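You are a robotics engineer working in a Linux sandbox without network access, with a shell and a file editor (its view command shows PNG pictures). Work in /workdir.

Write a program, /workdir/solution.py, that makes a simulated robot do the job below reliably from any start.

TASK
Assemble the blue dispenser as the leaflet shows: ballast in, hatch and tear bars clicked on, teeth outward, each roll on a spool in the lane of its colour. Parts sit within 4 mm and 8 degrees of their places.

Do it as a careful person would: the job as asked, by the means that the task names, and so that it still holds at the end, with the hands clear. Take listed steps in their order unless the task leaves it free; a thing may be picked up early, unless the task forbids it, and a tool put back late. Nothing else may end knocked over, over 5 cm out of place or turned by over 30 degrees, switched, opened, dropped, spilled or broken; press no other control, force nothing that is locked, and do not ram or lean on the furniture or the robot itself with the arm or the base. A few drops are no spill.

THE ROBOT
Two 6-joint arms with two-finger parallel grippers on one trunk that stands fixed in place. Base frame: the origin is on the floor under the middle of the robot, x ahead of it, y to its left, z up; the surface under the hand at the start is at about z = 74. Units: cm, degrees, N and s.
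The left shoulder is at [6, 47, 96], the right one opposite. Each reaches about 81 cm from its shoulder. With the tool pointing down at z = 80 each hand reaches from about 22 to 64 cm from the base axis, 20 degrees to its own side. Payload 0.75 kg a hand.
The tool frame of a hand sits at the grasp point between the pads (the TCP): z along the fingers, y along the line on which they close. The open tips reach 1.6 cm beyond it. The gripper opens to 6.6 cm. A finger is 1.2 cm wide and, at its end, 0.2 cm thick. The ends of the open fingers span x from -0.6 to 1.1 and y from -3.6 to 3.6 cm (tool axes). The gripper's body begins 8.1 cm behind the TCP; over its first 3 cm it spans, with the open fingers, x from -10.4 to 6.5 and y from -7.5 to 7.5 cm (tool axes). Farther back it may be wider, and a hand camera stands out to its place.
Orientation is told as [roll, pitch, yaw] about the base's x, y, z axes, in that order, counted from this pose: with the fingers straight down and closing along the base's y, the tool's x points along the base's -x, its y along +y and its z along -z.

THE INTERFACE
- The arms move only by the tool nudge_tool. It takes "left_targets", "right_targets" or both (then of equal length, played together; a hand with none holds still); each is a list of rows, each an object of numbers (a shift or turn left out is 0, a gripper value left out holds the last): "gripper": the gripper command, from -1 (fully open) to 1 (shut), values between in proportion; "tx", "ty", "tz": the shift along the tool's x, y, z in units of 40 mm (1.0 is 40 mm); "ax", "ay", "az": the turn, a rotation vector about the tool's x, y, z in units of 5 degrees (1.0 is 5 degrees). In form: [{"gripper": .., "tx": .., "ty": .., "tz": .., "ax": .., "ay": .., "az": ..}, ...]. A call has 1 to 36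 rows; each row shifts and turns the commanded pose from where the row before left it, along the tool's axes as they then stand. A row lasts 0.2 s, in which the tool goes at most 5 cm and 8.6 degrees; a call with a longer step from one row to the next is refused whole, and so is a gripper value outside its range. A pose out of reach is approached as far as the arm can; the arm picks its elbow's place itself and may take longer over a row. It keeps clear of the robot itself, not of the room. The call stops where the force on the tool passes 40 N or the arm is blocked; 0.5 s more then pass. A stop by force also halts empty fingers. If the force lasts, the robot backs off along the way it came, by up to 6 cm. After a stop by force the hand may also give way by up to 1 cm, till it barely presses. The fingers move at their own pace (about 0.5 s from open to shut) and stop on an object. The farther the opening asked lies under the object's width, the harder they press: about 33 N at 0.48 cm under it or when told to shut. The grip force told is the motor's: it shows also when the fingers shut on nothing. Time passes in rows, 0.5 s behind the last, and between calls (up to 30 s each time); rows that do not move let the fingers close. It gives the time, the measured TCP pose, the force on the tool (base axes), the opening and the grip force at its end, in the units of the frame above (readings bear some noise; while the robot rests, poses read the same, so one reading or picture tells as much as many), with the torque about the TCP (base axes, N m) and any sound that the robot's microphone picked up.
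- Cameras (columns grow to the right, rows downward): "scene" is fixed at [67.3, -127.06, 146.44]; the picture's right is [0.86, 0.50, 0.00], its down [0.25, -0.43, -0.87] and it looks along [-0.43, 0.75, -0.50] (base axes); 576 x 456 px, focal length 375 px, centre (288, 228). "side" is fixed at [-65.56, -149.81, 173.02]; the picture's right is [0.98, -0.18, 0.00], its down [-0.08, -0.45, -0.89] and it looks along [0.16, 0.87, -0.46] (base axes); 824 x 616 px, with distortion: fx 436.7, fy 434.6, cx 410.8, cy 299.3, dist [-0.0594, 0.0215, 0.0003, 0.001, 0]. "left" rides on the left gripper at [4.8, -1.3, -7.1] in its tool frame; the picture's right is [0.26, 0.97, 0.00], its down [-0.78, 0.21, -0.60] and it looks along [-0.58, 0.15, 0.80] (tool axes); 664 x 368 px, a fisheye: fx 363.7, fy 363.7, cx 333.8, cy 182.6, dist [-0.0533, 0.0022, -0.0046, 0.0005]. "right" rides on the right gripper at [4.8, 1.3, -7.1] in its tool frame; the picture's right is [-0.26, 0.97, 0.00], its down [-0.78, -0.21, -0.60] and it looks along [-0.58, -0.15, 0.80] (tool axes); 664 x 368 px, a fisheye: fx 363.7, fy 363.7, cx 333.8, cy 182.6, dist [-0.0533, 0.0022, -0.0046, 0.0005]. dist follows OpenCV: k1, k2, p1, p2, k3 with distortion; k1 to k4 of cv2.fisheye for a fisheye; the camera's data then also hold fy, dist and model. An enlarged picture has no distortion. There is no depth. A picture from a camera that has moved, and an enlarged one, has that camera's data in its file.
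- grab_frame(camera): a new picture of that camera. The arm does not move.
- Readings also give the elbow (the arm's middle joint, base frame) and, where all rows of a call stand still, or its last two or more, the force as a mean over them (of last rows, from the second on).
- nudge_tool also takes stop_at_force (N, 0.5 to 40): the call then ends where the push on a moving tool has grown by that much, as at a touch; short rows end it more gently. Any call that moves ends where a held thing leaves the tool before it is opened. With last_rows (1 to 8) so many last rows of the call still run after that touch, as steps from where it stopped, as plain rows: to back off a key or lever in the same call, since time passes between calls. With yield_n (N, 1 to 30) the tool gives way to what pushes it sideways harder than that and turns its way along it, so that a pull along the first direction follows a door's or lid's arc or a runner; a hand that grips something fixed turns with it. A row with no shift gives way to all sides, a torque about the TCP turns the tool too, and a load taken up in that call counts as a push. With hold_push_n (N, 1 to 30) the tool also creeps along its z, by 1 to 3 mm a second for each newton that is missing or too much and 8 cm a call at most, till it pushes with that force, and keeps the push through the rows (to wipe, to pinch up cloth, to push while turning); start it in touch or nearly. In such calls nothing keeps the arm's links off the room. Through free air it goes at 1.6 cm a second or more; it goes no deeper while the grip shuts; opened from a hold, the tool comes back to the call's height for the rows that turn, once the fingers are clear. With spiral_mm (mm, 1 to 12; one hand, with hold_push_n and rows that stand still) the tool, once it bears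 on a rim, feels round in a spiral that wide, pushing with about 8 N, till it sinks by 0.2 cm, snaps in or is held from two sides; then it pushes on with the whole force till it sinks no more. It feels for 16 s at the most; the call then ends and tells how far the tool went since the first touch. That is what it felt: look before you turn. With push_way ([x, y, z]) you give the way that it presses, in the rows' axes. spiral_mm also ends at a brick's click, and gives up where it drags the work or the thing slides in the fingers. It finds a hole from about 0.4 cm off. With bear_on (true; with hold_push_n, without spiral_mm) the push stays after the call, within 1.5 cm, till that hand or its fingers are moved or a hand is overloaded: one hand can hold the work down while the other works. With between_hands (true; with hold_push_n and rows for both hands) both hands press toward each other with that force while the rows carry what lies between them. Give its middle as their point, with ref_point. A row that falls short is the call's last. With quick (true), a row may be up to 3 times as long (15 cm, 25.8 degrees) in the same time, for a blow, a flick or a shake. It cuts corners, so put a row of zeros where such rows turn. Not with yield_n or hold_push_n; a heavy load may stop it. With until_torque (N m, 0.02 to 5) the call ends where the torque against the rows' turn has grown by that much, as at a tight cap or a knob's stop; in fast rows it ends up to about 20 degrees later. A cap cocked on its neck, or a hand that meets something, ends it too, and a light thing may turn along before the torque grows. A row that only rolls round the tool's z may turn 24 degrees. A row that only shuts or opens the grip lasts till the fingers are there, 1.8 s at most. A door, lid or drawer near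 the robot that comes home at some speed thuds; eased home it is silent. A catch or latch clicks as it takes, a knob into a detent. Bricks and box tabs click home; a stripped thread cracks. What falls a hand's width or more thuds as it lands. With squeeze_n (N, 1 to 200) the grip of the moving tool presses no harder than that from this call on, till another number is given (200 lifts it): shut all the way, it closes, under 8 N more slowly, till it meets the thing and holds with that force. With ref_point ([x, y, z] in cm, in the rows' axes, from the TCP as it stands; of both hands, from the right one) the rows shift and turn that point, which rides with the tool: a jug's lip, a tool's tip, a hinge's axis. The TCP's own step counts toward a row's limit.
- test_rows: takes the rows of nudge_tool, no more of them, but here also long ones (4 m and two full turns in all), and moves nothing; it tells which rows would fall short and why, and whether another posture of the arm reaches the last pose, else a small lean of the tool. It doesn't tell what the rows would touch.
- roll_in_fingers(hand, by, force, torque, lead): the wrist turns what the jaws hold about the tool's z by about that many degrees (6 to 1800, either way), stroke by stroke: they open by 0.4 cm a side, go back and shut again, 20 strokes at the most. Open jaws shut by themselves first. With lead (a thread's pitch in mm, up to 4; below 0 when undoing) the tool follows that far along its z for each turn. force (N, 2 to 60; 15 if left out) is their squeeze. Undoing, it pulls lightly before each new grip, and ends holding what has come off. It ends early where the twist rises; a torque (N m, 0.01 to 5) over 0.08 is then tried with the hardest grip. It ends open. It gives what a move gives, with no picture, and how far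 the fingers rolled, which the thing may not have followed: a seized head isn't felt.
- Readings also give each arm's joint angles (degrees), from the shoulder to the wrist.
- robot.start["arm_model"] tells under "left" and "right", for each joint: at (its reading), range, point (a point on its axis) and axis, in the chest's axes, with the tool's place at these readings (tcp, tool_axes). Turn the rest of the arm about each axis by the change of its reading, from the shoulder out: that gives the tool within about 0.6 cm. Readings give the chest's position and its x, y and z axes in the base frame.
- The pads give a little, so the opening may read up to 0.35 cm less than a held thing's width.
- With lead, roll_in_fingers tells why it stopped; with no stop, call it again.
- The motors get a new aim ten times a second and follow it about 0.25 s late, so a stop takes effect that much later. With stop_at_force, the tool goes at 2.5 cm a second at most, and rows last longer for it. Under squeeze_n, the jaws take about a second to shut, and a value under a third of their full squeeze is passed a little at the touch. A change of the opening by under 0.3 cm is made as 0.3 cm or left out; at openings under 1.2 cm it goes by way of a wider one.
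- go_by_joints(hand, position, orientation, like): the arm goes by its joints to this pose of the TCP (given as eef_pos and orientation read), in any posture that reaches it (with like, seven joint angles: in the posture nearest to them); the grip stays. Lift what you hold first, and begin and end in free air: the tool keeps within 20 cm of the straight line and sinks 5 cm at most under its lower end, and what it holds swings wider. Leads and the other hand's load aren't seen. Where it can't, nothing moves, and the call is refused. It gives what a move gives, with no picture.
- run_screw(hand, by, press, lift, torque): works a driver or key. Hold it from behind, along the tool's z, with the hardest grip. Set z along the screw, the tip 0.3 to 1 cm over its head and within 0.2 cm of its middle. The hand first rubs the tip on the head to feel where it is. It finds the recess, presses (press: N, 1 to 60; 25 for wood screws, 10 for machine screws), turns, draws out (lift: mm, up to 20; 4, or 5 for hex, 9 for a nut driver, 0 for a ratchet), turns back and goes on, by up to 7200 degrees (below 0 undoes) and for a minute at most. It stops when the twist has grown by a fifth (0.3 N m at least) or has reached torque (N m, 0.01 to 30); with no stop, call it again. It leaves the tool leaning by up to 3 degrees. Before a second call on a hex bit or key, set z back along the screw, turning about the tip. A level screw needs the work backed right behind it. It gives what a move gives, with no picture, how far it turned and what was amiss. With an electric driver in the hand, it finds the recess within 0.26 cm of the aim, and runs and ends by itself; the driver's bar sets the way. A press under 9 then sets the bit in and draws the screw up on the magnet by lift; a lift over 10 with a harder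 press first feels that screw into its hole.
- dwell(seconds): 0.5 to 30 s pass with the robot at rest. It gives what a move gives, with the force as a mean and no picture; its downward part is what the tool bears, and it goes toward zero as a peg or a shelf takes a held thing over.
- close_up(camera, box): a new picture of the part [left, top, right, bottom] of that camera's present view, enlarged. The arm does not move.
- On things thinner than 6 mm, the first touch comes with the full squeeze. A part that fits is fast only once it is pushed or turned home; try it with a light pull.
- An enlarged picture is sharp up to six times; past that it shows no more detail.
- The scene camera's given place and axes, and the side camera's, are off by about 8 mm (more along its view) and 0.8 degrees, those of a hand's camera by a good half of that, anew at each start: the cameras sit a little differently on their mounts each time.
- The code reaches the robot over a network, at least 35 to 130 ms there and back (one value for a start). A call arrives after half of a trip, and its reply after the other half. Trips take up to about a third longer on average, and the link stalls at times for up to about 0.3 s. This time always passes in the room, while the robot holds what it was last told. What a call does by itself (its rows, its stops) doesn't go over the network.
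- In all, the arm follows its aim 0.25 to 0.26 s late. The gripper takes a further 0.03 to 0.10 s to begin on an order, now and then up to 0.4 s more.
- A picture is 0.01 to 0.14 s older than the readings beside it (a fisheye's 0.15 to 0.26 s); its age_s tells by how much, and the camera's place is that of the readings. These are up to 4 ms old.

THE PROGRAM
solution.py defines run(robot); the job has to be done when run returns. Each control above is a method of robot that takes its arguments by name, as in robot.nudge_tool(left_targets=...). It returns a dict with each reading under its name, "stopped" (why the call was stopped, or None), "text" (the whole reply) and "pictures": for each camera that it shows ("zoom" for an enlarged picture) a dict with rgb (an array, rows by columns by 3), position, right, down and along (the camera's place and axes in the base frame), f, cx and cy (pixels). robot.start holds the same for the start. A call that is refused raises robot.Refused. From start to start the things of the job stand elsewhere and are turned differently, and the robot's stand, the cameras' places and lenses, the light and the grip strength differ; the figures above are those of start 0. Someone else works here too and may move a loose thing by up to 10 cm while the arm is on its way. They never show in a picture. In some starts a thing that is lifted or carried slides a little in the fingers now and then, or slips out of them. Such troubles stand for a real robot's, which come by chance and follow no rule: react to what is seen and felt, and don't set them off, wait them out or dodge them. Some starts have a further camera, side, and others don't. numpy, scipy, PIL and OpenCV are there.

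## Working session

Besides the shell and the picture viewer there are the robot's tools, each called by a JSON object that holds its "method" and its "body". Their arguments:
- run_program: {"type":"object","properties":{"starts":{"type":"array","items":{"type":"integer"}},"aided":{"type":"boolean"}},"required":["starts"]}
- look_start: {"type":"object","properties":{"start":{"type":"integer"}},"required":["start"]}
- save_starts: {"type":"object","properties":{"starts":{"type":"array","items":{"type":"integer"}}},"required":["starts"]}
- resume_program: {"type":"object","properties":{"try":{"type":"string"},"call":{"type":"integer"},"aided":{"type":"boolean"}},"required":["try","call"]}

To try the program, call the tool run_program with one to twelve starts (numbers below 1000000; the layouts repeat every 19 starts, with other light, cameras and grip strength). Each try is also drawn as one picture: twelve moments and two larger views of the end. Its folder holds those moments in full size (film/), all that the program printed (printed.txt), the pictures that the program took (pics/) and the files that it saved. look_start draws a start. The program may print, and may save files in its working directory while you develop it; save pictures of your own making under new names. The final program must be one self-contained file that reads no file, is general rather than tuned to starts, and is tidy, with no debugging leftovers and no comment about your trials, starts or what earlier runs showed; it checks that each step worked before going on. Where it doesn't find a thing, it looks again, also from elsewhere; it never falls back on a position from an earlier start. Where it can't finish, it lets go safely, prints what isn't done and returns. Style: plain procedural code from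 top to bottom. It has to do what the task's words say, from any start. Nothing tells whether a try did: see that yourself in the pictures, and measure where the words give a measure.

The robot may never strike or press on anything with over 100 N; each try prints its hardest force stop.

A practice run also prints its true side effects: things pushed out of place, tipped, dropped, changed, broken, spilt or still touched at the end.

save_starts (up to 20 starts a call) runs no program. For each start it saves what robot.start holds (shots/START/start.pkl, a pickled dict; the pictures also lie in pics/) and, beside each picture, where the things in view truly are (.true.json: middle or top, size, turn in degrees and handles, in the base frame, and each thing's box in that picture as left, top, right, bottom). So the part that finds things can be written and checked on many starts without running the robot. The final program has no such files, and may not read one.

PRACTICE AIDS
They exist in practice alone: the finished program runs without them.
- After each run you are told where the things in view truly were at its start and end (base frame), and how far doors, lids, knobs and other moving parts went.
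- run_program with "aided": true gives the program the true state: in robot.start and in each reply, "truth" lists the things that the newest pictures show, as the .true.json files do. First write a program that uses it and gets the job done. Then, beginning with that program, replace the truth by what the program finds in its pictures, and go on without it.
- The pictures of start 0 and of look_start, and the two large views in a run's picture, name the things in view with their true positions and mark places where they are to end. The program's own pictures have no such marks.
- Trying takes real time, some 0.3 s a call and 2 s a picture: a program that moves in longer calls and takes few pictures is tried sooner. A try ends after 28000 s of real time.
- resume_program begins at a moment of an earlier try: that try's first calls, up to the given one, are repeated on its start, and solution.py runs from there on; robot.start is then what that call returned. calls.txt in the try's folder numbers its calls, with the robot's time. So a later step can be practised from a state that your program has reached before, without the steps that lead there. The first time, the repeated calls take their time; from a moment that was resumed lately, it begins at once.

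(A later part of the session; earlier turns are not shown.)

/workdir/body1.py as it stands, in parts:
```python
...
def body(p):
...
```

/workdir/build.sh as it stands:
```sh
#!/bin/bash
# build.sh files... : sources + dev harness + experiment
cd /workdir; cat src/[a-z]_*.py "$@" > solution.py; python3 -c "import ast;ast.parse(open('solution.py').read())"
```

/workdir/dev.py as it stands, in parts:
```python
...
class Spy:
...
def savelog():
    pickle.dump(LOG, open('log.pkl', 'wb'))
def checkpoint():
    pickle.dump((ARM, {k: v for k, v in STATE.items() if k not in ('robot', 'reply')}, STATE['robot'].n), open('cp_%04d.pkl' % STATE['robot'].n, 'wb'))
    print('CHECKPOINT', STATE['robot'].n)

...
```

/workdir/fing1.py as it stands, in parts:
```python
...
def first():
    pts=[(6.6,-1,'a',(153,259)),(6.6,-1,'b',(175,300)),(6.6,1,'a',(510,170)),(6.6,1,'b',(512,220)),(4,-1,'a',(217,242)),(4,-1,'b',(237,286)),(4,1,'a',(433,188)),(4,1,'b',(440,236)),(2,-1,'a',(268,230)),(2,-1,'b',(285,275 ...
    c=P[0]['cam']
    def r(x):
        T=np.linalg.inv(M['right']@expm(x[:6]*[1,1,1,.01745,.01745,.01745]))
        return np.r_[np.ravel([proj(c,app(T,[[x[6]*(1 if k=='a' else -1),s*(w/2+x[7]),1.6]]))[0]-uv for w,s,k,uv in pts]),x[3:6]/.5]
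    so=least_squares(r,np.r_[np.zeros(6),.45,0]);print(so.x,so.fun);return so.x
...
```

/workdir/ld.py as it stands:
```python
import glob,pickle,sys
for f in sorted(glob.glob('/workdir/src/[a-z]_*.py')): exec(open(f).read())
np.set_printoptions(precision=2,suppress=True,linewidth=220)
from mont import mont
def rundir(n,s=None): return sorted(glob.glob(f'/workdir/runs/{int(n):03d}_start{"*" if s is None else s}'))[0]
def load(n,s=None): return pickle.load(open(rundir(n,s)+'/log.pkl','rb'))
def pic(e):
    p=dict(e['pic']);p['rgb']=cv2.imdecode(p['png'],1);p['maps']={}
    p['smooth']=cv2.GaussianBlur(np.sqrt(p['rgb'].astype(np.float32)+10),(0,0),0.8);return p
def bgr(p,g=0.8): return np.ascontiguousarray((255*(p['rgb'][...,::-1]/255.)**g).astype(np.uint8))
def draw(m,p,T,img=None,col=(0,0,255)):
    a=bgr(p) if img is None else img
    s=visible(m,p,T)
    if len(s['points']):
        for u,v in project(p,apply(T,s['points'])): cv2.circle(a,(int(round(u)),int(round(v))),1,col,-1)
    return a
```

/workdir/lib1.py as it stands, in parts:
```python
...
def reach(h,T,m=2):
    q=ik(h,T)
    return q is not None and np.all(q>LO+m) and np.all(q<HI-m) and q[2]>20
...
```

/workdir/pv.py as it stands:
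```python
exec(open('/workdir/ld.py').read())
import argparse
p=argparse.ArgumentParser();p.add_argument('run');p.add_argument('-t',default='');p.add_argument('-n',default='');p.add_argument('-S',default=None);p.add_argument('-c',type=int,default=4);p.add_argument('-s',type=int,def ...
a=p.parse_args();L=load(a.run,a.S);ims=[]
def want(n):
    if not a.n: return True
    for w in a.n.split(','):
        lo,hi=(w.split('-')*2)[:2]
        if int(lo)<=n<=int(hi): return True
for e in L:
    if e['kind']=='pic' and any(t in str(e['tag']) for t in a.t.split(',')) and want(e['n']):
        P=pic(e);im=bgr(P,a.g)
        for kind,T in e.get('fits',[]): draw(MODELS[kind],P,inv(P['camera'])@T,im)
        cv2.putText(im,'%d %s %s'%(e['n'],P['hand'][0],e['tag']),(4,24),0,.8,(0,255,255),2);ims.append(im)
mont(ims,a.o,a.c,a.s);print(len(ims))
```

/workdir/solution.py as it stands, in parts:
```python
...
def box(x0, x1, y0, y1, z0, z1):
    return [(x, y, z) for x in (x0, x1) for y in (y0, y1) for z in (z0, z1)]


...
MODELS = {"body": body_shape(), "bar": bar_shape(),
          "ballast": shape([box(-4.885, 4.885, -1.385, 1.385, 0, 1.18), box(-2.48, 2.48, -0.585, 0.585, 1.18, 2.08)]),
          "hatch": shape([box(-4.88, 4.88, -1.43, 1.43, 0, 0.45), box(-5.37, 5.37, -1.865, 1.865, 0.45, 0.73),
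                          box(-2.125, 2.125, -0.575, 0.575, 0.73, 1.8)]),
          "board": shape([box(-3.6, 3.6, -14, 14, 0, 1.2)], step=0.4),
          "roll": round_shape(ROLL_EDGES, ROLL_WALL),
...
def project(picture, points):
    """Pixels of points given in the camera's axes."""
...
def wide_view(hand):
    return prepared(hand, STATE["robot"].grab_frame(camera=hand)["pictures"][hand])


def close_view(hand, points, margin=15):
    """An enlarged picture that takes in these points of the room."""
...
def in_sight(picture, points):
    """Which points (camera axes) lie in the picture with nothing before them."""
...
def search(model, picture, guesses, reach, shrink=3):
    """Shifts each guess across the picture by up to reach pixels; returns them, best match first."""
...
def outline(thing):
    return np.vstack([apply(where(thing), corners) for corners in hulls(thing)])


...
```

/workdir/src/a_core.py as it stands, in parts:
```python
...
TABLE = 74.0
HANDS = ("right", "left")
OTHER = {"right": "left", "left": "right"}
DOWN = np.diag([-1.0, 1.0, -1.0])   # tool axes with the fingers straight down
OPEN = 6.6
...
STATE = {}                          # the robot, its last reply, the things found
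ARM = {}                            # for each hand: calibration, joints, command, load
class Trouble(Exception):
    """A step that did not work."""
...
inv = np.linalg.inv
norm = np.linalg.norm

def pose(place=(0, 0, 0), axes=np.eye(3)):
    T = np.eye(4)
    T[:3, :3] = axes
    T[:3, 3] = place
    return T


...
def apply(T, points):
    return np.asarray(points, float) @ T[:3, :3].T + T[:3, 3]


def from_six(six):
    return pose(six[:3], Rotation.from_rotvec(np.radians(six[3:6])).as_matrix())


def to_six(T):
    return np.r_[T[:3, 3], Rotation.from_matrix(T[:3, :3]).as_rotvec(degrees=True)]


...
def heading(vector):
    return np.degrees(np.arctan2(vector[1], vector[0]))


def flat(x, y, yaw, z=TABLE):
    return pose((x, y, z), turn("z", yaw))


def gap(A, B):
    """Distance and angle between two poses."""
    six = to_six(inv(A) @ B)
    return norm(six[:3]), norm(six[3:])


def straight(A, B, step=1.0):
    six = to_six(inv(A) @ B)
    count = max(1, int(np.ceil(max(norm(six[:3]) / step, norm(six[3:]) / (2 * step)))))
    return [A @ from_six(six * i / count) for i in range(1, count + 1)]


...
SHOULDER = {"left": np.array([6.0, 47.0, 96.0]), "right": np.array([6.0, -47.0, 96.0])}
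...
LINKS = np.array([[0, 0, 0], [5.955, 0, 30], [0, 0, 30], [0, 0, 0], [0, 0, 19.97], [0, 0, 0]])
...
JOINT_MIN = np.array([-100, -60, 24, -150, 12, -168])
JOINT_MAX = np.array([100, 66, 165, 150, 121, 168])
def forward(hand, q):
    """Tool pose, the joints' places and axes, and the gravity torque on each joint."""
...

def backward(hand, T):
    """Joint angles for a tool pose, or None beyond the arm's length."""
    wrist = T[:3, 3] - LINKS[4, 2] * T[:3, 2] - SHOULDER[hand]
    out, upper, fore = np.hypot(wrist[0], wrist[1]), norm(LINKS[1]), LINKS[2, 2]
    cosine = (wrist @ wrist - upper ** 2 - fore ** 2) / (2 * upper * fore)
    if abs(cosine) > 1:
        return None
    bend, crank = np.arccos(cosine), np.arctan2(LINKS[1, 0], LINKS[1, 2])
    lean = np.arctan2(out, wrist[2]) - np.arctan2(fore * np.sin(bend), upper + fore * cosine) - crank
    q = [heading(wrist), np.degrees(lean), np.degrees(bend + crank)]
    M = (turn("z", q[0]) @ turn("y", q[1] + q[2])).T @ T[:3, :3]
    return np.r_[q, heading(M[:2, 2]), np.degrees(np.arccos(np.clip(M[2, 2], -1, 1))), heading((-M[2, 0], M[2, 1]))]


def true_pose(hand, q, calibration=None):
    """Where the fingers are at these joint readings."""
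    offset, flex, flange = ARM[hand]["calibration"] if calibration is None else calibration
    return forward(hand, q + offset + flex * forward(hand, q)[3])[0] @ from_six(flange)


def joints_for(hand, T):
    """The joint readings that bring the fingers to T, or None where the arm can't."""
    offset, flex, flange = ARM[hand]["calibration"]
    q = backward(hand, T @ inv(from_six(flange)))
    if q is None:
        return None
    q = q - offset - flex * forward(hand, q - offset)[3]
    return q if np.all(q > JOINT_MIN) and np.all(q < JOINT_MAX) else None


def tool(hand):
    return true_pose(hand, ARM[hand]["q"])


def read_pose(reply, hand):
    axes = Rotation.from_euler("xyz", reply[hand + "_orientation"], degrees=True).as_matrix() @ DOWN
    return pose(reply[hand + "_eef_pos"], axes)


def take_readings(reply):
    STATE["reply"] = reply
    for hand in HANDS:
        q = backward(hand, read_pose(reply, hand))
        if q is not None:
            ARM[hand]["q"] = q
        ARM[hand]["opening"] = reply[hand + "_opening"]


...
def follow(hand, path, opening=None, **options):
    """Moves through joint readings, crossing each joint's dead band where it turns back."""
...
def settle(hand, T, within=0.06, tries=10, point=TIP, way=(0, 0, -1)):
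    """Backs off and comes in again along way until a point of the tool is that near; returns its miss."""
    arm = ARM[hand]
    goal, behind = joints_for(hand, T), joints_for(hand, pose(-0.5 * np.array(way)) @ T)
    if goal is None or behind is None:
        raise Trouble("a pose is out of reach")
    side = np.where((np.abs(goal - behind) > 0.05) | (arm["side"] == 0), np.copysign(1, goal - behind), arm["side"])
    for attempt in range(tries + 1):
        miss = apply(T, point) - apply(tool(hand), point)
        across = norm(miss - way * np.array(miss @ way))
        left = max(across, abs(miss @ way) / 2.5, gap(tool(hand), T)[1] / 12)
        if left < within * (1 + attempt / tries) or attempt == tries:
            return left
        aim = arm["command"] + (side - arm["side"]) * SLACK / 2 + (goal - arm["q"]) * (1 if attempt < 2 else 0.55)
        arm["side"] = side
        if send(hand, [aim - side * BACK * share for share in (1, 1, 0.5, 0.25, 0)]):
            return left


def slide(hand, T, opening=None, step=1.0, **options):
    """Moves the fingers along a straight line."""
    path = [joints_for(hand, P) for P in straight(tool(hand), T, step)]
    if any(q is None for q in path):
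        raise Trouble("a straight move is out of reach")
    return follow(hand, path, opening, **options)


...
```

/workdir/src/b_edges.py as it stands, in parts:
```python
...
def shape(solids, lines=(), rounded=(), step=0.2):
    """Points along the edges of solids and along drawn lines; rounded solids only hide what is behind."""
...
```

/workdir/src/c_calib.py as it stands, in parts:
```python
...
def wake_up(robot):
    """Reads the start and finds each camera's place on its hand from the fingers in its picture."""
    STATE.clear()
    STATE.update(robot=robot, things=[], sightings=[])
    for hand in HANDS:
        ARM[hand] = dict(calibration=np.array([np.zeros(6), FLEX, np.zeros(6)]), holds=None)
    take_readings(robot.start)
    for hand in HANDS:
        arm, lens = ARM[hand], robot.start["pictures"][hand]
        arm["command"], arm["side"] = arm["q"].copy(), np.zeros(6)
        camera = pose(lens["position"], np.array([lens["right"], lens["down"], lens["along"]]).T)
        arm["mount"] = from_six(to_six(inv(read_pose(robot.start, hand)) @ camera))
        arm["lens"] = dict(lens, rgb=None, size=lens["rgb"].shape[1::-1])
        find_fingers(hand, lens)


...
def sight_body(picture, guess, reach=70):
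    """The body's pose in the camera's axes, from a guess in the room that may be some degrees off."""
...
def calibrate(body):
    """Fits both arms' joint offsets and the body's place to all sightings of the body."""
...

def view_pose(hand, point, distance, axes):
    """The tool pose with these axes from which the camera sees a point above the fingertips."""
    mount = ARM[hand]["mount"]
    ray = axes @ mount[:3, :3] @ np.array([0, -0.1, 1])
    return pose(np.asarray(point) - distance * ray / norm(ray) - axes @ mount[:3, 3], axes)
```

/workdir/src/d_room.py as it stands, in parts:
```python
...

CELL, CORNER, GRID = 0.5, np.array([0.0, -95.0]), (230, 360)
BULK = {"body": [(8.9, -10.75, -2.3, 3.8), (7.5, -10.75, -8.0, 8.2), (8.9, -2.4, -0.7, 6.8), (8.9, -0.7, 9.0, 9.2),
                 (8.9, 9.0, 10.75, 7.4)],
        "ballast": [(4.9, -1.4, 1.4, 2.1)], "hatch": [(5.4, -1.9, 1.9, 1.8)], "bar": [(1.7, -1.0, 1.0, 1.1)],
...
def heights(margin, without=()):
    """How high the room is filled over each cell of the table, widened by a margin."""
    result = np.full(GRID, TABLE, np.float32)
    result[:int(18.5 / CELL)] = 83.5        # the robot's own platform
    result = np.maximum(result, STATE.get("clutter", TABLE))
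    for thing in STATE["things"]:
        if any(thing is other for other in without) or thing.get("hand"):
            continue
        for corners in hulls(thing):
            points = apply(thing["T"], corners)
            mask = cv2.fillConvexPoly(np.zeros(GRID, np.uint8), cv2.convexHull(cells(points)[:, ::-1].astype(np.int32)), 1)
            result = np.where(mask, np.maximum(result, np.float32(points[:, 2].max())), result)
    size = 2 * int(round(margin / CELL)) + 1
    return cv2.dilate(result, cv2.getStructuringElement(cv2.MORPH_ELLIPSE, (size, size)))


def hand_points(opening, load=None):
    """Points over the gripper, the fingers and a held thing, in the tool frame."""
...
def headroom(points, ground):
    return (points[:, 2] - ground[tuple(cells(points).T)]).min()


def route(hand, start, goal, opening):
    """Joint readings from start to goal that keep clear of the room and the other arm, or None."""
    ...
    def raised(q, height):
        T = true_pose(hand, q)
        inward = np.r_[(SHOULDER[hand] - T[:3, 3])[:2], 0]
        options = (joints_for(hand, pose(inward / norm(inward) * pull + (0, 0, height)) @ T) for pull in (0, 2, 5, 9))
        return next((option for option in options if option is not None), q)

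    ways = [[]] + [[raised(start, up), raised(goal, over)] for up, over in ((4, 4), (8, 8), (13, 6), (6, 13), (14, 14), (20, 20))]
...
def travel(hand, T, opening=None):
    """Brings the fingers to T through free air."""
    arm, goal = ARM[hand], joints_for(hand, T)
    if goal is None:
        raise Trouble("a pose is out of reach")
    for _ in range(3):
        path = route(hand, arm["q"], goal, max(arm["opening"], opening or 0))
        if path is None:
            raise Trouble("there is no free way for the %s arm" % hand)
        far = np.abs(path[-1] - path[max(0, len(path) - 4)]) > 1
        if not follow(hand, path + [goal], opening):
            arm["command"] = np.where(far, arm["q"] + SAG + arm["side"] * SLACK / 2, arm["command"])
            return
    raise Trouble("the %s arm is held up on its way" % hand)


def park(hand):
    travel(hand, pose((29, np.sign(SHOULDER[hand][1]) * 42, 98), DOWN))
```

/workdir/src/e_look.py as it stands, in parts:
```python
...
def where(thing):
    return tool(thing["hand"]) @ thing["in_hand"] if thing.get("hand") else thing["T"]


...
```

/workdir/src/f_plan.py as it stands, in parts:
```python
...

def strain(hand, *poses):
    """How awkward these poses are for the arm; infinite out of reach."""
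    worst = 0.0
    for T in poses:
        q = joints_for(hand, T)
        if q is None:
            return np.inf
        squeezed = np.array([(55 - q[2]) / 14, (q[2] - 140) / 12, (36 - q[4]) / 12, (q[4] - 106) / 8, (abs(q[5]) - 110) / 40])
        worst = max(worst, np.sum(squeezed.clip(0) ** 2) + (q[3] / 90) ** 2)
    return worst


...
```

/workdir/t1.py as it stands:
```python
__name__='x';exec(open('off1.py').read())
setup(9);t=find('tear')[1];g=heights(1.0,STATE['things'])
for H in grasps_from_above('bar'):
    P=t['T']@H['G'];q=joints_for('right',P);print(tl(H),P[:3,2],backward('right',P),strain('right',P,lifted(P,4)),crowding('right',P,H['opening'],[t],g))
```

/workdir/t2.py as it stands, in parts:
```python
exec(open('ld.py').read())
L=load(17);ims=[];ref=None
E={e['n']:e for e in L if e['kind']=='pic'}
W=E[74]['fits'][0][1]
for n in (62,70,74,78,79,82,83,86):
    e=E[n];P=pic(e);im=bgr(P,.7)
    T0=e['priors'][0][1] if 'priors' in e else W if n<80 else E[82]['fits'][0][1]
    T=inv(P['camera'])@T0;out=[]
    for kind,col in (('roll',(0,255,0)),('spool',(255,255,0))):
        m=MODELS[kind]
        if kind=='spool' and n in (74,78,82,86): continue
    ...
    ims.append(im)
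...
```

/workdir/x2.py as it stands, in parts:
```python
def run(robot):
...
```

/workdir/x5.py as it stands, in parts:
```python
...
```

View /workdir/v/a.png

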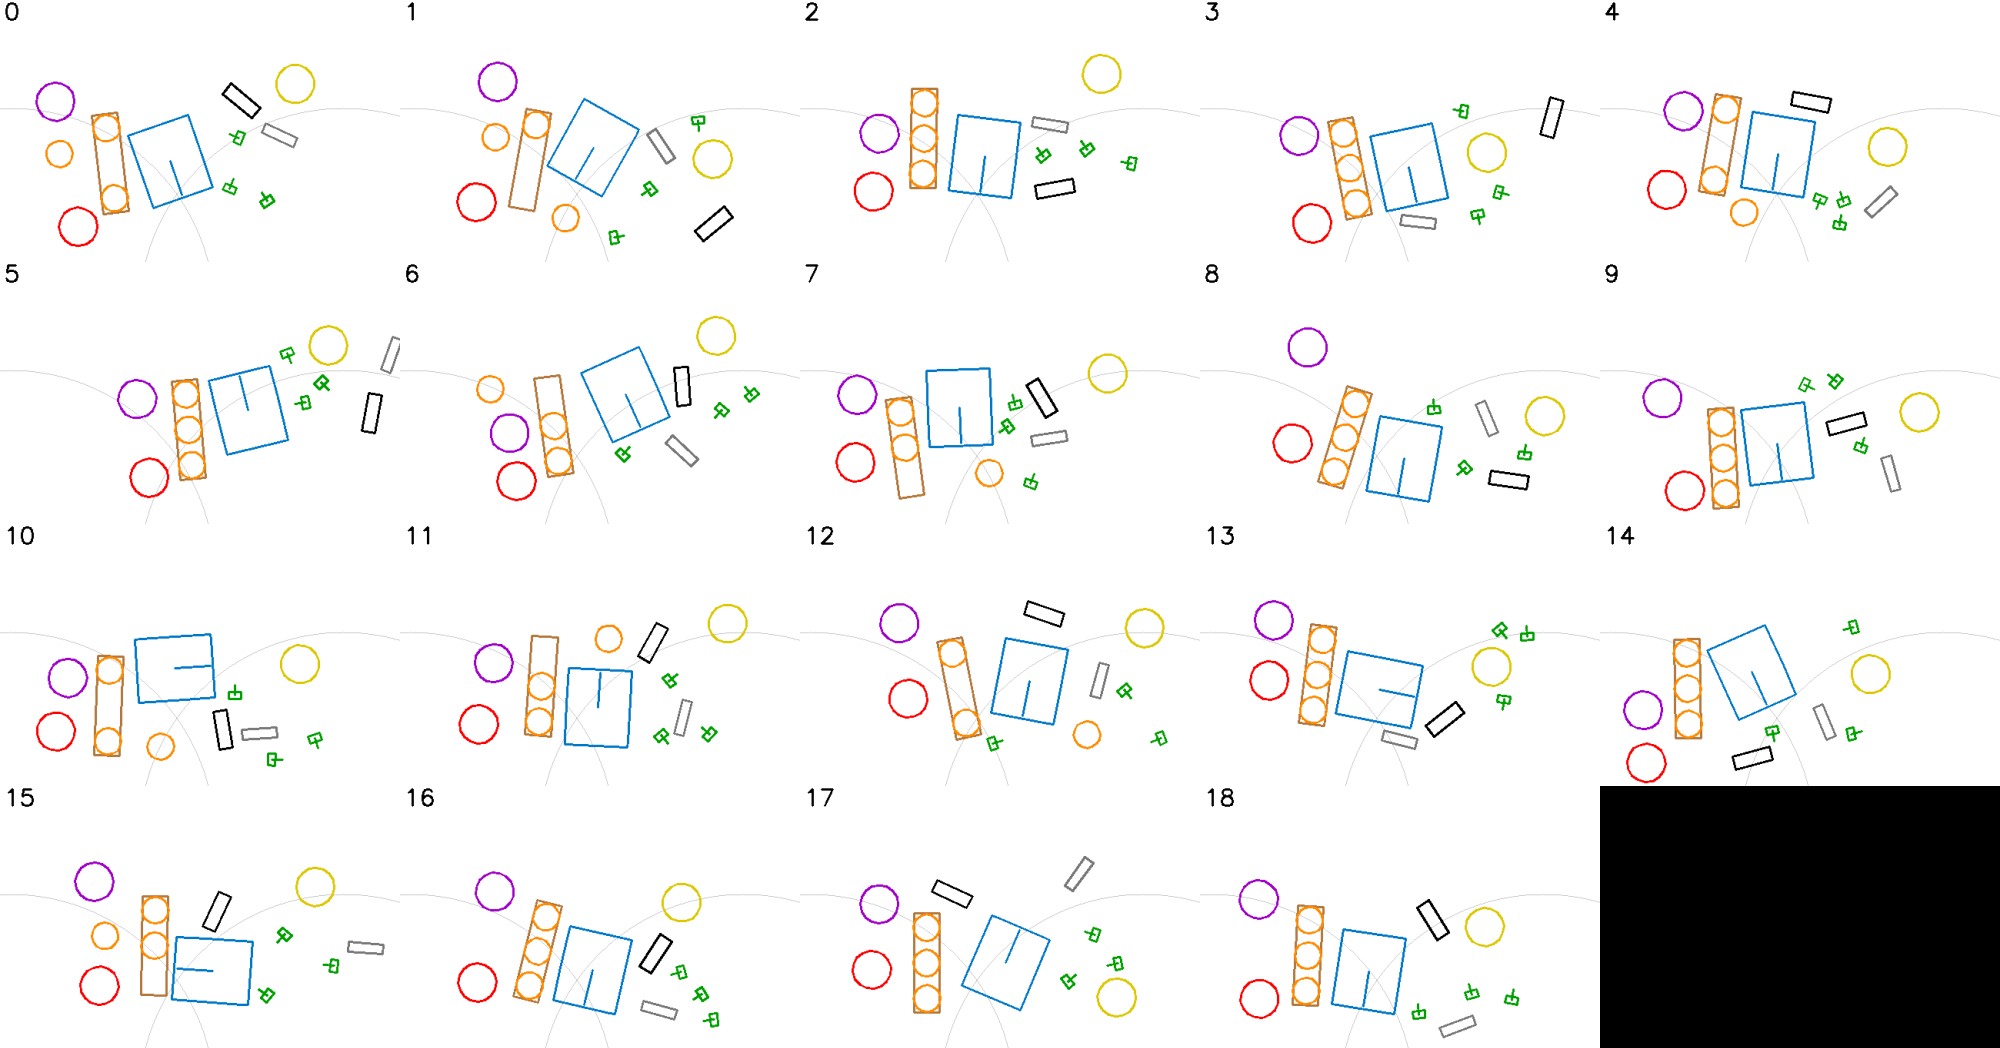

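```bash
cd /workdir && mkdir -p old && cp -r src old/src1 && mv an*.py an3.txt ba?.py body1.py body_fit.pkl cal_obs.pkl fing?.py grid.py kin0.py lib?.py pf?.py t1.py t2.py vis1.py x1.py x2.py x5.py old/ && python3 - <<'EOF'
s=open('src/a_core.py').read()
a=s.index('def backward');b=s.index('def true_pose')
s=s[:a]+'''def backward(hand, T):
    """Joint angles for one tool pose or many; not numbers beyond the arm's length."""
    x, y, z = np.moveaxis(T[..., :3, 3] - LINKS[4, 2] * T[..., :3, 2] - SHOULDER[hand], -1, 0)
    out, upper, fore = np.hypot(x, y), norm(LINKS[1]), LINKS[2, 2]
    cosine = (out ** 2 + z ** 2 - upper ** 2 - fore ** 2) / (2 * upper * fore)
    bend, crank = np.arccos(np.where(np.abs(cosine) < 1, cosine, np.nan)), np.arctan2(LINKS[1, 0], LINKS[1, 2])
    swing, pitch = np.arctan2(y, x), np.arctan2(out, z) - np.arctan2(fore * np.sin(bend), upper + fore * cosine) + bend
    ahead, left, up = np.moveaxis(T[..., :3, :3], (-2, -1), (0, 1))
    radial, across = np.cos(swing) * ahead + np.sin(swing) * left, np.cos(swing) * left - np.sin(swing) * ahead
    under, along = np.cos(pitch) * radial - np.sin(pitch) * up, np.sin(pitch) * radial + np.cos(pitch) * up
    wrist = np.arctan2(across[2], under[2]), np.arccos(np.clip(along[2], -1, 1)), np.arctan2(along[1], -along[0])
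    return np.degrees(np.stack([swing, pitch - bend - crank, bend + crank, *wrist], axis=-1))


'''+s[b:]
a=s.index('def joints_for');b=s.index('def tool(')
s=s[:a]+'''def joints_for(hand, T):
    """The joint readings that bring the fingers to T."""
    offset, flex, flange = ARM[hand]["calibration"]
    q = backward(hand, T @ inv(from_six(flange))) - offset
    q = q - flex * forward(hand, q)[3]
    if not np.all((q > JOINT_MIN) & (q < JOINT_MAX)):
        raise Trouble("a pose is out of the %s arm's reach" % hand)
    return q


def strain(hand, T):
    """How awkward each of these tool poses is for the arm; infinite out of reach."""
    q = backward(hand, T) - ARM[hand]["calibration"][0]
    beyond = np.maximum((-80, -40, 55, 0, 36, -110) - q, q - (80, 50, 140, 0, 106, 110)).clip(0)
    cost = np.sum((beyond / (10, 10, 14, 90, 11, 40)) ** 2, axis=-1)
    return np.where(np.all((q > JOINT_MIN + 4) & (q < JOINT_MAX - 4), axis=-1), cost, np.inf)


'''+s[b:]
s=s.replace('''        q = backward(hand, read_pose(reply, hand))
        if q is not None:
            ARM[hand]["q"] = q
''','''        q = backward(hand, read_pose(reply, hand))
        ARM[hand]["q"] = np.array(reply[hand + "_joint angles"])[[0, 1, 3, 4, 5, 6]] if np.isnan(q).any() else q
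''')
s=s.replace('''    if goal is None or behind is None:
        raise Trouble("a pose is out of reach")
''','')
s=s.replace('''    path = [joints_for(hand, P) for P in straight(tool(hand), T, step)]
    if any(q is None for q in path):
        raise Trouble("a straight move is out of reach")
    return follow(hand, path, opening, **options)
''','''    return follow(hand, [joints_for(hand, P) for P in straight(tool(hand), T, step)], opening, **options)
''')
s=s.replace('''def pose(place=(0, 0, 0), axes=np.eye(3)):
    T = np.eye(4)
    T[:3, :3] = axes
    T[:3, 3] = place
    return T
''','''def pose(place=(0, 0, 0), axes=np.eye(3)):
    T = np.zeros(np.broadcast_shapes(np.shape(place)[:-1], np.shape(axes)[:-2]) + (4, 4))
    T[..., :3, :3], T[..., :3, 3], T[..., 3, 3] = axes, place, 1
    return T
''')
open('src/a_core.py','w').write(s)
EOF
cat > t.py <<'EOF'
exec(open('src/a_core.py').read())
import pickle,time
np.set_printoptions(precision=2,suppress=True,linewidth=220)
for s in (0,5,9):
    d=pickle.load(open(f'shots/{s}/start.pkl','rb'))
    for h in HANDS: print(backward(h,read_pose(d,h)), d[h+'_joint angles'])
print([k for k in d])
h='right';ARM[h]=dict(calibration=np.zeros((3,6)))
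q=np.array([30,20,80,70,50,-100.]);T=forward(h,q)[0];print(backward(h,T),backward(h,np.array([[T,T]]*3)).shape)
t=time.time();[joints_for(h,T) for _ in range(1000)];print(time.time()-t)
t=time.time();print(strain(h,np.array([T]*100000))[0],time.time()-t)
EOF
python3 t.py; python3 - <<'EOF'
exec(open('/workdir/src/a_core.py').read())
import pickle
np.set_printoptions(precision=1,suppress=True,linewidth=220)
L=pickle.load(open('/workdir/runs/017_start9/log.pkl','rb'))
for e in L[::9]:
    if e['kind']!='pic': print([ (backward(h,read_pose(e['r'],h)), e['r'][h+'_joint angles']) for h in ('left',)])
EOF
```

```text
[ 56.16  38.31  42.36  -0.09 100.36  56.14] [56.2, 38.3, 0.0, 42.4, 0.0, 100.4, 56.1]
[-30.51  -0.29  83.63  -0.05  97.33 -30.42] [30.5, -0.3, 0.0, 83.7, 0.1, 97.4, 30.4]
[39.79  4.18 86.11  0.14 90.51 39.79] [39.8, 4.2, 0.0, 86.0, 0.1, 90.6, 39.7]
[-56.81  41.95  37.48   0.02 101.52 -56.8 ] [56.8, 41.9, 0.0, 37.6, 0.0, 101.4, 56.8]
[53.17 23.66 59.86  0.04 97.27 53.07] [53.2, 23.6, 0.0, 60.0, 0.1, 97.2, 53.0]
[-39.13   1.71  84.79   0.06  94.06 -39.13] [39.1, 1.7, 0.0, 84.8, 0.0, 94.1, 39.1]
['stopped', 'text', 'clock', 'left_eef_pos', 'left_orientation', 'left_contact_force', 'left_ft_torque', 'left_opening', 'left_grasp_force', 'left_joint angles', 'left_elbow', 'right_eef_pos', 'right_orientation', 'right_contact_force', 'right_ft_torque', 'right_opening', 'right_grasp_force', 'right_joint angles', 'right_elbow', 'chest position', 'chest axes', 'pictures', 'arm_model']
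[  30.   20.   80.   70.   50. -100.] (3, 2, 6)
0.21291399002075195
0.6049382716049383 0.11761116981506348
[(array([-11.8, -22.7, 127.5,  -0.5,  74.1, -11.8]), [11.9, -22.6, 0.0, 127.4, 0.5, 74.2, 11.8])]
[(array([-43.5,  19.6, 116.8,   2.3,  43.2, -79.3]), [43.5, 19.6, 0.0, 116.7, -2.2, 43.3, 79.2])]
[(array([-44. ,  23.2, 104.5,   2.1,  51.1, 103.9]), [44.0, 23.1, 0.0, 104.5, -2.2, 51.1, -103.8])]
[(array([-40.3,  33.2,  97.2,   1.9,  49.5, -37.3]), [40.3, 33.2, 0.0, 97.2, -1.9, 49.5, 37.2])]
[(array([-26.7,  40.9,  64.4, -44. ,  86. ,  30.7]), [26.7, 40.9, 0.0, 64.4, 44.1, 86.0, -30.8])]
[(array([-12.7, -22.4, 126.7,   1.4,  74.2, -12.3]), [12.7, -22.4, 0.0, 126.7, -1.4, 74.2, 12.2])]
```

```bash
cd /workdir && python3 - <<'EOF'
s=open('src/a_core.py').read()
s=s.replace('''        ARM[hand]["q"] = np.array(reply[hand + "_joint angles"])[[0, 1, 3, 4, 5, 6]] if np.isnan(q).any() else q
''','''        if not np.isnan(q).any():
            ARM[hand]["q"] = q
''')
open('src/a_core.py','w').write(s)

s=open('src/d_room.py').read()
s=s.replace('''CELL, CORNER, GRID = 0.5, np.array([0.0, -95.0]), (230, 360)
''','''CELL, CORNER, GRID = 0.5, np.array([0.0, -95.0]), (230, 360)
PLAN = CORNER + CELL * np.moveaxis(np.indices(GRID), 0, -1)     # the place of each cell
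''')
s=s.replace('''    result = np.full(GRID, TABLE, np.float32)
    result[:int(18.5 / CELL)] = 83.5        # the robot's own platform
    result = np.maximum(result, STATE.get("clutter", TABLE))
''','''    result = STATE["clutter"].astype(np.float32)
''')
s=s.replace('''        options = (joints_for(hand, pose(inward / norm(inward) * pull + (0, 0, height)) @ T) for pull in (0, 2, 5, 9))
        return next((option for option in options if option is not None), q)
''','''        options = [pose(inward / norm(inward) * pull + (0, 0, height)) @ T for pull in (0, 2, 5, 9)]
        return next((joints_for(hand, option) for option in options if strain(hand, option) < np.inf), q)
''')
s=s.replace('''    if goal is None:
        raise Trouble("a pose is out of reach")
    for _ in range(3):''','''    for _ in range(3):''')
s=s.replace('''def park(hand):
    travel(hand, pose((29, np.sign(SHOULDER[hand][1]) * 42, 98), DOWN))
''','''def park(hand):
    T = pose((29, np.sign(SHOULDER[hand][1]) * 42, 98), DOWN)
    if gap(tool(hand), T)[0] > 5:
        travel(hand, T)
''')
open('src/c_room.py','w').write(s)
import os;os.remove('src/d_room.py')

s=open('src/c_calib.py').read();os.remove('src/c_calib.py')
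s=s[:s.index('def view_pose')]+'''def viewpoints(hand, point, distance, slant=0, fuss=1.0):
    """Yields tool poses from which the hand's camera has a free view of a point, the easiest first."""
    arm, ground = ARM[hand], heights(2.5)
    angles = STATE["random"].uniform((-180, 0, -180), (180, 60, 180), (4000, 3))
    axes = Rotation.from_euler("ZYZ", angles, degrees=True).as_matrix() @ DOWN
    rays = axes @ arm["mount"][:3, :3] @ (0, -0.15, 0.99)
    poses = pose(np.asarray(point) - distance * rays - axes @ arm["mount"][:3, 3], axes)
    effort = np.nan_to_num(norm(backward(hand, poses) - arm["q"], axis=1)) / 120
    costs = strain(hand, poses) + fuss * (effort + ((np.degrees(np.arccos(-rays[:, 2].clip(-1, 1))) - slant) / 12) ** 2)
    own, walls = hand_points(arm["opening"], arm["holds"]), heights(0.0)
    for i in np.argsort(costs)[:np.sum(costs < 25)]:
        line = point - np.linspace(0.4, 1, 12)[:, None] * distance * rays[i]
        if headroom(apply(poses[i], own), ground) > 3.5 and headroom(line, walls) > 0:
            yield poses[i]


def go_and_see(hand, point, distance, slant=0):
    """Points the hand's camera at a point; tells whether it could."""
    park(OTHER[hand])
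    for T in itertools.islice(viewpoints(hand, point, distance, slant), 12):
        if route(hand, ARM[hand]["q"], joints_for(hand, T), ARM[hand]["opening"]):
            travel(hand, T)
            return True
    return False


def learn_arms(body):
    """Sights the body from unlike postures of both arms, then fits the joints' offsets to what was seen."""
    for hand in HANDS:
        park(OTHER[hand])
        middle = apply(body["T"], (0, 0, 4))
        poses = [T for far in (23, 27, 31) for T in itertools.islice(viewpoints(hand, middle, far, 25, 0.1), 120)]
        joints = backward(hand, np.array(poses)) / (8, 15, 20, 25, 12, 50)
        chosen = [0]
        while len(chosen) < 7:
            chosen.append(norm(joints[:, None] - joints[chosen], axis=2).min(1).argmax())
        for i in sorted(chosen, key=lambda i: joints[i, 5]):
            if route(hand, ARM[hand]["q"], joints_for(hand, poses[i]), OPEN):
                travel(hand, poses[i])
                picture = close_view(hand, outline(body))
                quality, T = sight_body(picture, body["T"])
                if quality > 0.5:
                    STATE["sightings"].append((hand, picture["q"], T))
    if min(sum(sighting[0] == hand for sighting in STATE["sightings"]) for hand in HANDS) < 4:
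        raise Trouble("the dispenser could not be seen well enough")
    body["T"], misses = calibrate(body["T"])
    print(misses)
'''
s=s.replace('''    STATE.update(robot=robot, things=[], sightings=[])
''','''    STATE.update(robot=robot, things=[], sightings=[], random=np.random.default_rng(0),
                 clutter=np.where(PLAN[..., 0] < 60, TABLE + 10, TABLE + 27))
''')
open('src/d_calib.py','w').write(s)
EOF
cat > src/e_survey.py <<'EOF'


# ---------------------------------------------------------------- finding things on the table

SURVEY = [("right", 34, -12), ("right", 34, -40), ("right", 52, -44), ("right", 68, -42), ("right", 68, -18),
          ("right", 52, -20), ("right", 50, 0), ("left", 34, 10), ("left", 34, 33), ("left", 52, 32),
          ("left", 68, 30), ("left", 64, 8)]


def take_survey(places, distance=40):
    return [wide_view(hand) for hand, x, y in places if go_and_see(hand, (x, y, TABLE), distance)]


def on_plan(picture, image, height):
    """An image as it lies over the table's cells at that height, and which cells it shows."""
    points = apply(inv(picture["camera"]), np.dstack([PLAN, np.full(GRID, height)]).reshape(-1, 3))
    at = project(picture, points).astype(np.float32).reshape(*GRID, 2)
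    return cv2.remap(image, at[..., 0], at[..., 1], cv2.INTER_LINEAR), in_sight(picture, points).reshape(GRID)


def find_body(pictures):
    """Finds the largest blue thing, and its turn in a closer picture."""
    blue, seen = np.zeros(GRID), np.zeros(GRID)
    for picture in pictures:
        rgb, shown = on_plan(picture, picture["rgb"].astype(np.float32), TABLE + 5)
        blue, seen = blue + shown * (rgb[..., 2] > 1.4 * rgb[..., 0] + 8), seen + shown
    share = ndimage.gaussian_filter(blue / np.maximum(seen, 1), 6 / CELL)
    middle = np.r_[PLAN[np.unravel_index(share.argmax(), GRID)], TABLE + 4]
    for hand, slant in itertools.product(HANDS[::-1], (20, 35)):
        if go_and_see(hand, middle, 32, slant):
            picture = close_view(hand, middle + box(-13, 13, -13, 13, -4, 4))
            guesses = [inv(picture["camera"]) @ flat(*middle[:2], yaw) for yaw in range(0, 360, 5)]
            quality, T = max((sight_body(picture, picture["camera"] @ guess, 20)
                              for guess in search(MODELS["body"], picture, guesses, 120, 5)[:4]), key=lambda pair: pair[0])
            print(quality)
            if quality > 0.55:
                T = picture["camera"] @ T
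                x, y = apply(T, (0, 0, 4))[:2]
                return dict(kind="body", T=flat(x, y, heading(T[:3, 0]), TABLE + 0.13))
    raise Trouble("the dispenser was not found")
EOF
git -C /workdir init -q 2>/dev/null; cat > xa.py <<'EOF'

def run(robot):
    wake_up(Spy(robot))
    try:
        t0=time.time(); STATE['tag']='survey'; pics = take_survey(SURVEY); print('survey', len(pics), time.time()-t0)
        STATE['tag']='body'; body = find_body(pics); STATE['things'].append(body); print(to_six(body['T']), time.time()-t0)
        STATE['tag']='cal'; learn_arms(body); print(to_six(body['T']), time.time()-t0)
        for h in HANDS: print(ARM[h]['calibration'].round(2).tolist())
        checkpoint()
    finally: savelog()
EOF
sed -i 's/^def strain(hand, \*poses):/def strain_old(hand, *poses):/' src/f_plan.py
./build.sh dev.py xa.py && grep -n "def " solution.py | wc -l
```

```text
98
```

{"method": "run_program", "body": {"starts": [0,5]}}

```text
start 0: the program ran to its end; ended at 123 s after 59 calls; force stops 0; side effects: none; picture: runs/018_start0/film.png
truly, at the start (base frame, cm): blue dispenser body middle [48.7, 1.8, 78.6], turned -71.0 degrees; axle spool middle [38.3, 17.6, 76.7], turned 97.0 degrees; cream stay tape roll middle [70.6, -33.5, 75.5], turned 12.0 degrees; axle spool middle [50.8, 33.2, 76.2], turned -39.0 degrees; purple stay tape roll middle [65.6, 34.3, 75.5], turned -18.0 degrees; axle spool middle [58.1, 19.9, 76.7], turned 97.0 degrees; red stay tape roll middle [30.3, 27.9, 75.5], turned 93.0 degrees; iron ballast weight middle [56.1, -29.0, 75.0], turned 65.0 degrees; steel tear bar middle [37.4, -25.6, 74.5], turned 122.0 degrees; steel tear bar middle [41.0, -14.9, 74.5], turned 68.0 degrees; steel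 tear bar middle [55.4, -17.6, 74.5], turned 159.0 degrees; black ballast hatch middle [65.8, -18.3, 74.9], turned 50.0 degrees; spool board middle [48.2, 18.8, 74.6], turned -83.0 degrees
truly, at the end (base frame, cm): blue dispenser body middle [48.7, 1.8, 78.6], turned -71.0 degrees; axle spool middle [38.3, 17.6, 76.7], turned 97.0 degrees; cream stay tape roll middle [70.6, -33.5, 75.5], turned 12.0 degrees; axle spool middle [50.8, 33.2, 76.2], turned -39.0 degrees; purple stay tape roll middle [65.6, 34.3, 75.5], turned -18.0 degrees; axle spool middle [58.1, 19.9, 76.7], turned 97.0 degrees; red stay tape roll middle [30.3, 27.9, 75.5], turned 93.0 degrees; iron ballast weight middle [56.1, -29.0, 75.0], turned 65.0 degrees; steel tear bar middle [37.4, -25.6, 74.5], turned 122.0 degrees; steel tear bar middle [41.0, -14.9, 74.5], turned 68.0 degrees; steel tear bar middle [55.4, -17.6, 74.5], turned 159.0 degrees; black ballast hatch middle [65.8, -18.3, 74.9], turned 50.0 degrees; spool board middle [48.2, 18.8, 74.6], turned -83.0 degrees; dispenser leaflet middle [81.2, 5.5, 87.3], turned -85.0 degrees; long partition middle [50.4, -60.9, 76.8], turned -82.0 degrees; long partition middle [54.9, -60.2, 76.8], turned -82.0 degrees
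survey 12 23.446977615356445
0.86606413
[ 50.24   3.8   74.13   0.     0.   -73.37] 28.58790636062622
[ 1.09  0.41  1.37  1.32  0.54  1.49  0.92  3.53  2.68  1.82  9.41 20.35 24.71]
[ 49.48   1.75  74.13   0.     0.   -71.3 ] 81.91000270843506
[[-1.64, -0.4, 0.2, 3.76, -1.29, -0.75], [0.0, 0.0, 0.02, 0.35, 0.31, 0.0], [0.06, -0.0, 0.03, 0.32, -0.0, 0.0]]
[[1.44, -0.35, 0.14, -4.14, -2.44, -1.46], [0.0, 0.0, 0.01, 0.46, 0.35, 0.0], [-0.02, 0.12, -0.07, -0.15, 0.46, 0.0]]
CHECKPOINT 59

start 5: the program crashed; ended at 133 s after 58 calls; force stops 0; side effects: none; picture: runs/018_start5/film.png
truly, at the start (base frame, cm): blue dispenser body middle [52.4, -20.2, 78.6], turned 104.0 degrees; axle spool middle [36.9, -4.2, 76.7], turned 95.0 degrees; cream stay tape roll middle [70.8, -42.8, 75.5], turned -68.0 degrees; axle spool middle [46.9, -3.3, 76.7], turned 95.0 degrees; purple stay tape roll middle [55.6, 11.2, 75.5], turned 8.0 degrees; axle spool middle [56.9, -2.5, 76.7], turned 95.0 degrees; red stay tape roll middle [33.4, 7.8, 75.5], turned 179.0 degrees; iron ballast weight middle [68.1, -60.6, 75.0], turned -19.0 degrees; steel tear bar middle [60.3, -40.8, 74.5], turned -45.0 degrees; steel tear bar middle [68.6, -31.1, 74.5], turned -69.0 degrees; steel tear bar middle [54.6, -36.4, 74.5], turned -172.0 degrees; black ballast hatch middle [51.7, -55.1, 74.9], turned -10.0 degrees; spool board middle [46.9, -3.3, 74.6], turned -85.0 degrees
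truly, at the end (base frame, cm): blue dispenser body middle [52.4, -20.2, 78.6], turned 104.0 degrees; axle spool middle [36.9, -4.2, 76.7], turned 95.0 degrees; cream stay tape roll middle [70.8, -42.8, 75.5], turned -68.0 degrees; axle spool middle [46.9, -3.3, 76.7], turned 95.0 degrees; purple stay tape roll middle [55.6, 11.2, 75.5], turned 8.0 degrees; axle spool middle [56.9, -2.5, 76.7], turned 95.0 degrees; red stay tape roll middle [33.4, 7.8, 75.5], turned 179.0 degrees; iron ballast weight middle [68.1, -60.6, 75.0], turned -19.0 degrees; steel tear bar middle [60.3, -40.8, 74.5], turned -45.0 degrees; steel tear bar middle [68.6, -31.1, 74.5], turned -69.0 degrees; steel tear bar middle [54.6, -36.4, 74.5], turned -172.0 degrees; black ballast hatch middle [51.7, -55.1, 74.9], turned -10.0 degrees; spool board middle [46.9, -3.3, 74.6], turned -85.0 degrees; dispenser leaflet middle [81.2, -5.4, 87.3], turned -85.0 degrees
survey 12 25.99309277534485
0.8979701
[ 52.66 -19.54  74.13   0.     0.    99.06] 31.615967512130737
Traceback (most recent call last):
  File "solution.py", line 1029, in run
    STATE['tag']='cal'; learn_arms(body); print(to_six(body['T']), time.time()-t0)
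                        ~~~~~~~~~~^^^^^^
  File "solution.py", line 765, in learn_arms
    raise Trouble("the dispenser could not be seen well enough")
<run_path>.Trouble: the dispenser could not be seen well enough
```

```bash
cd /workdir && python3 pv.py 18 -S 5 -t survey -c 4 -s 500 -o v/a.png; python3 pv.py 18 -S 5 -t body,cal -c 6 -s 320 -o v/b.png
```

```text
12
15
```

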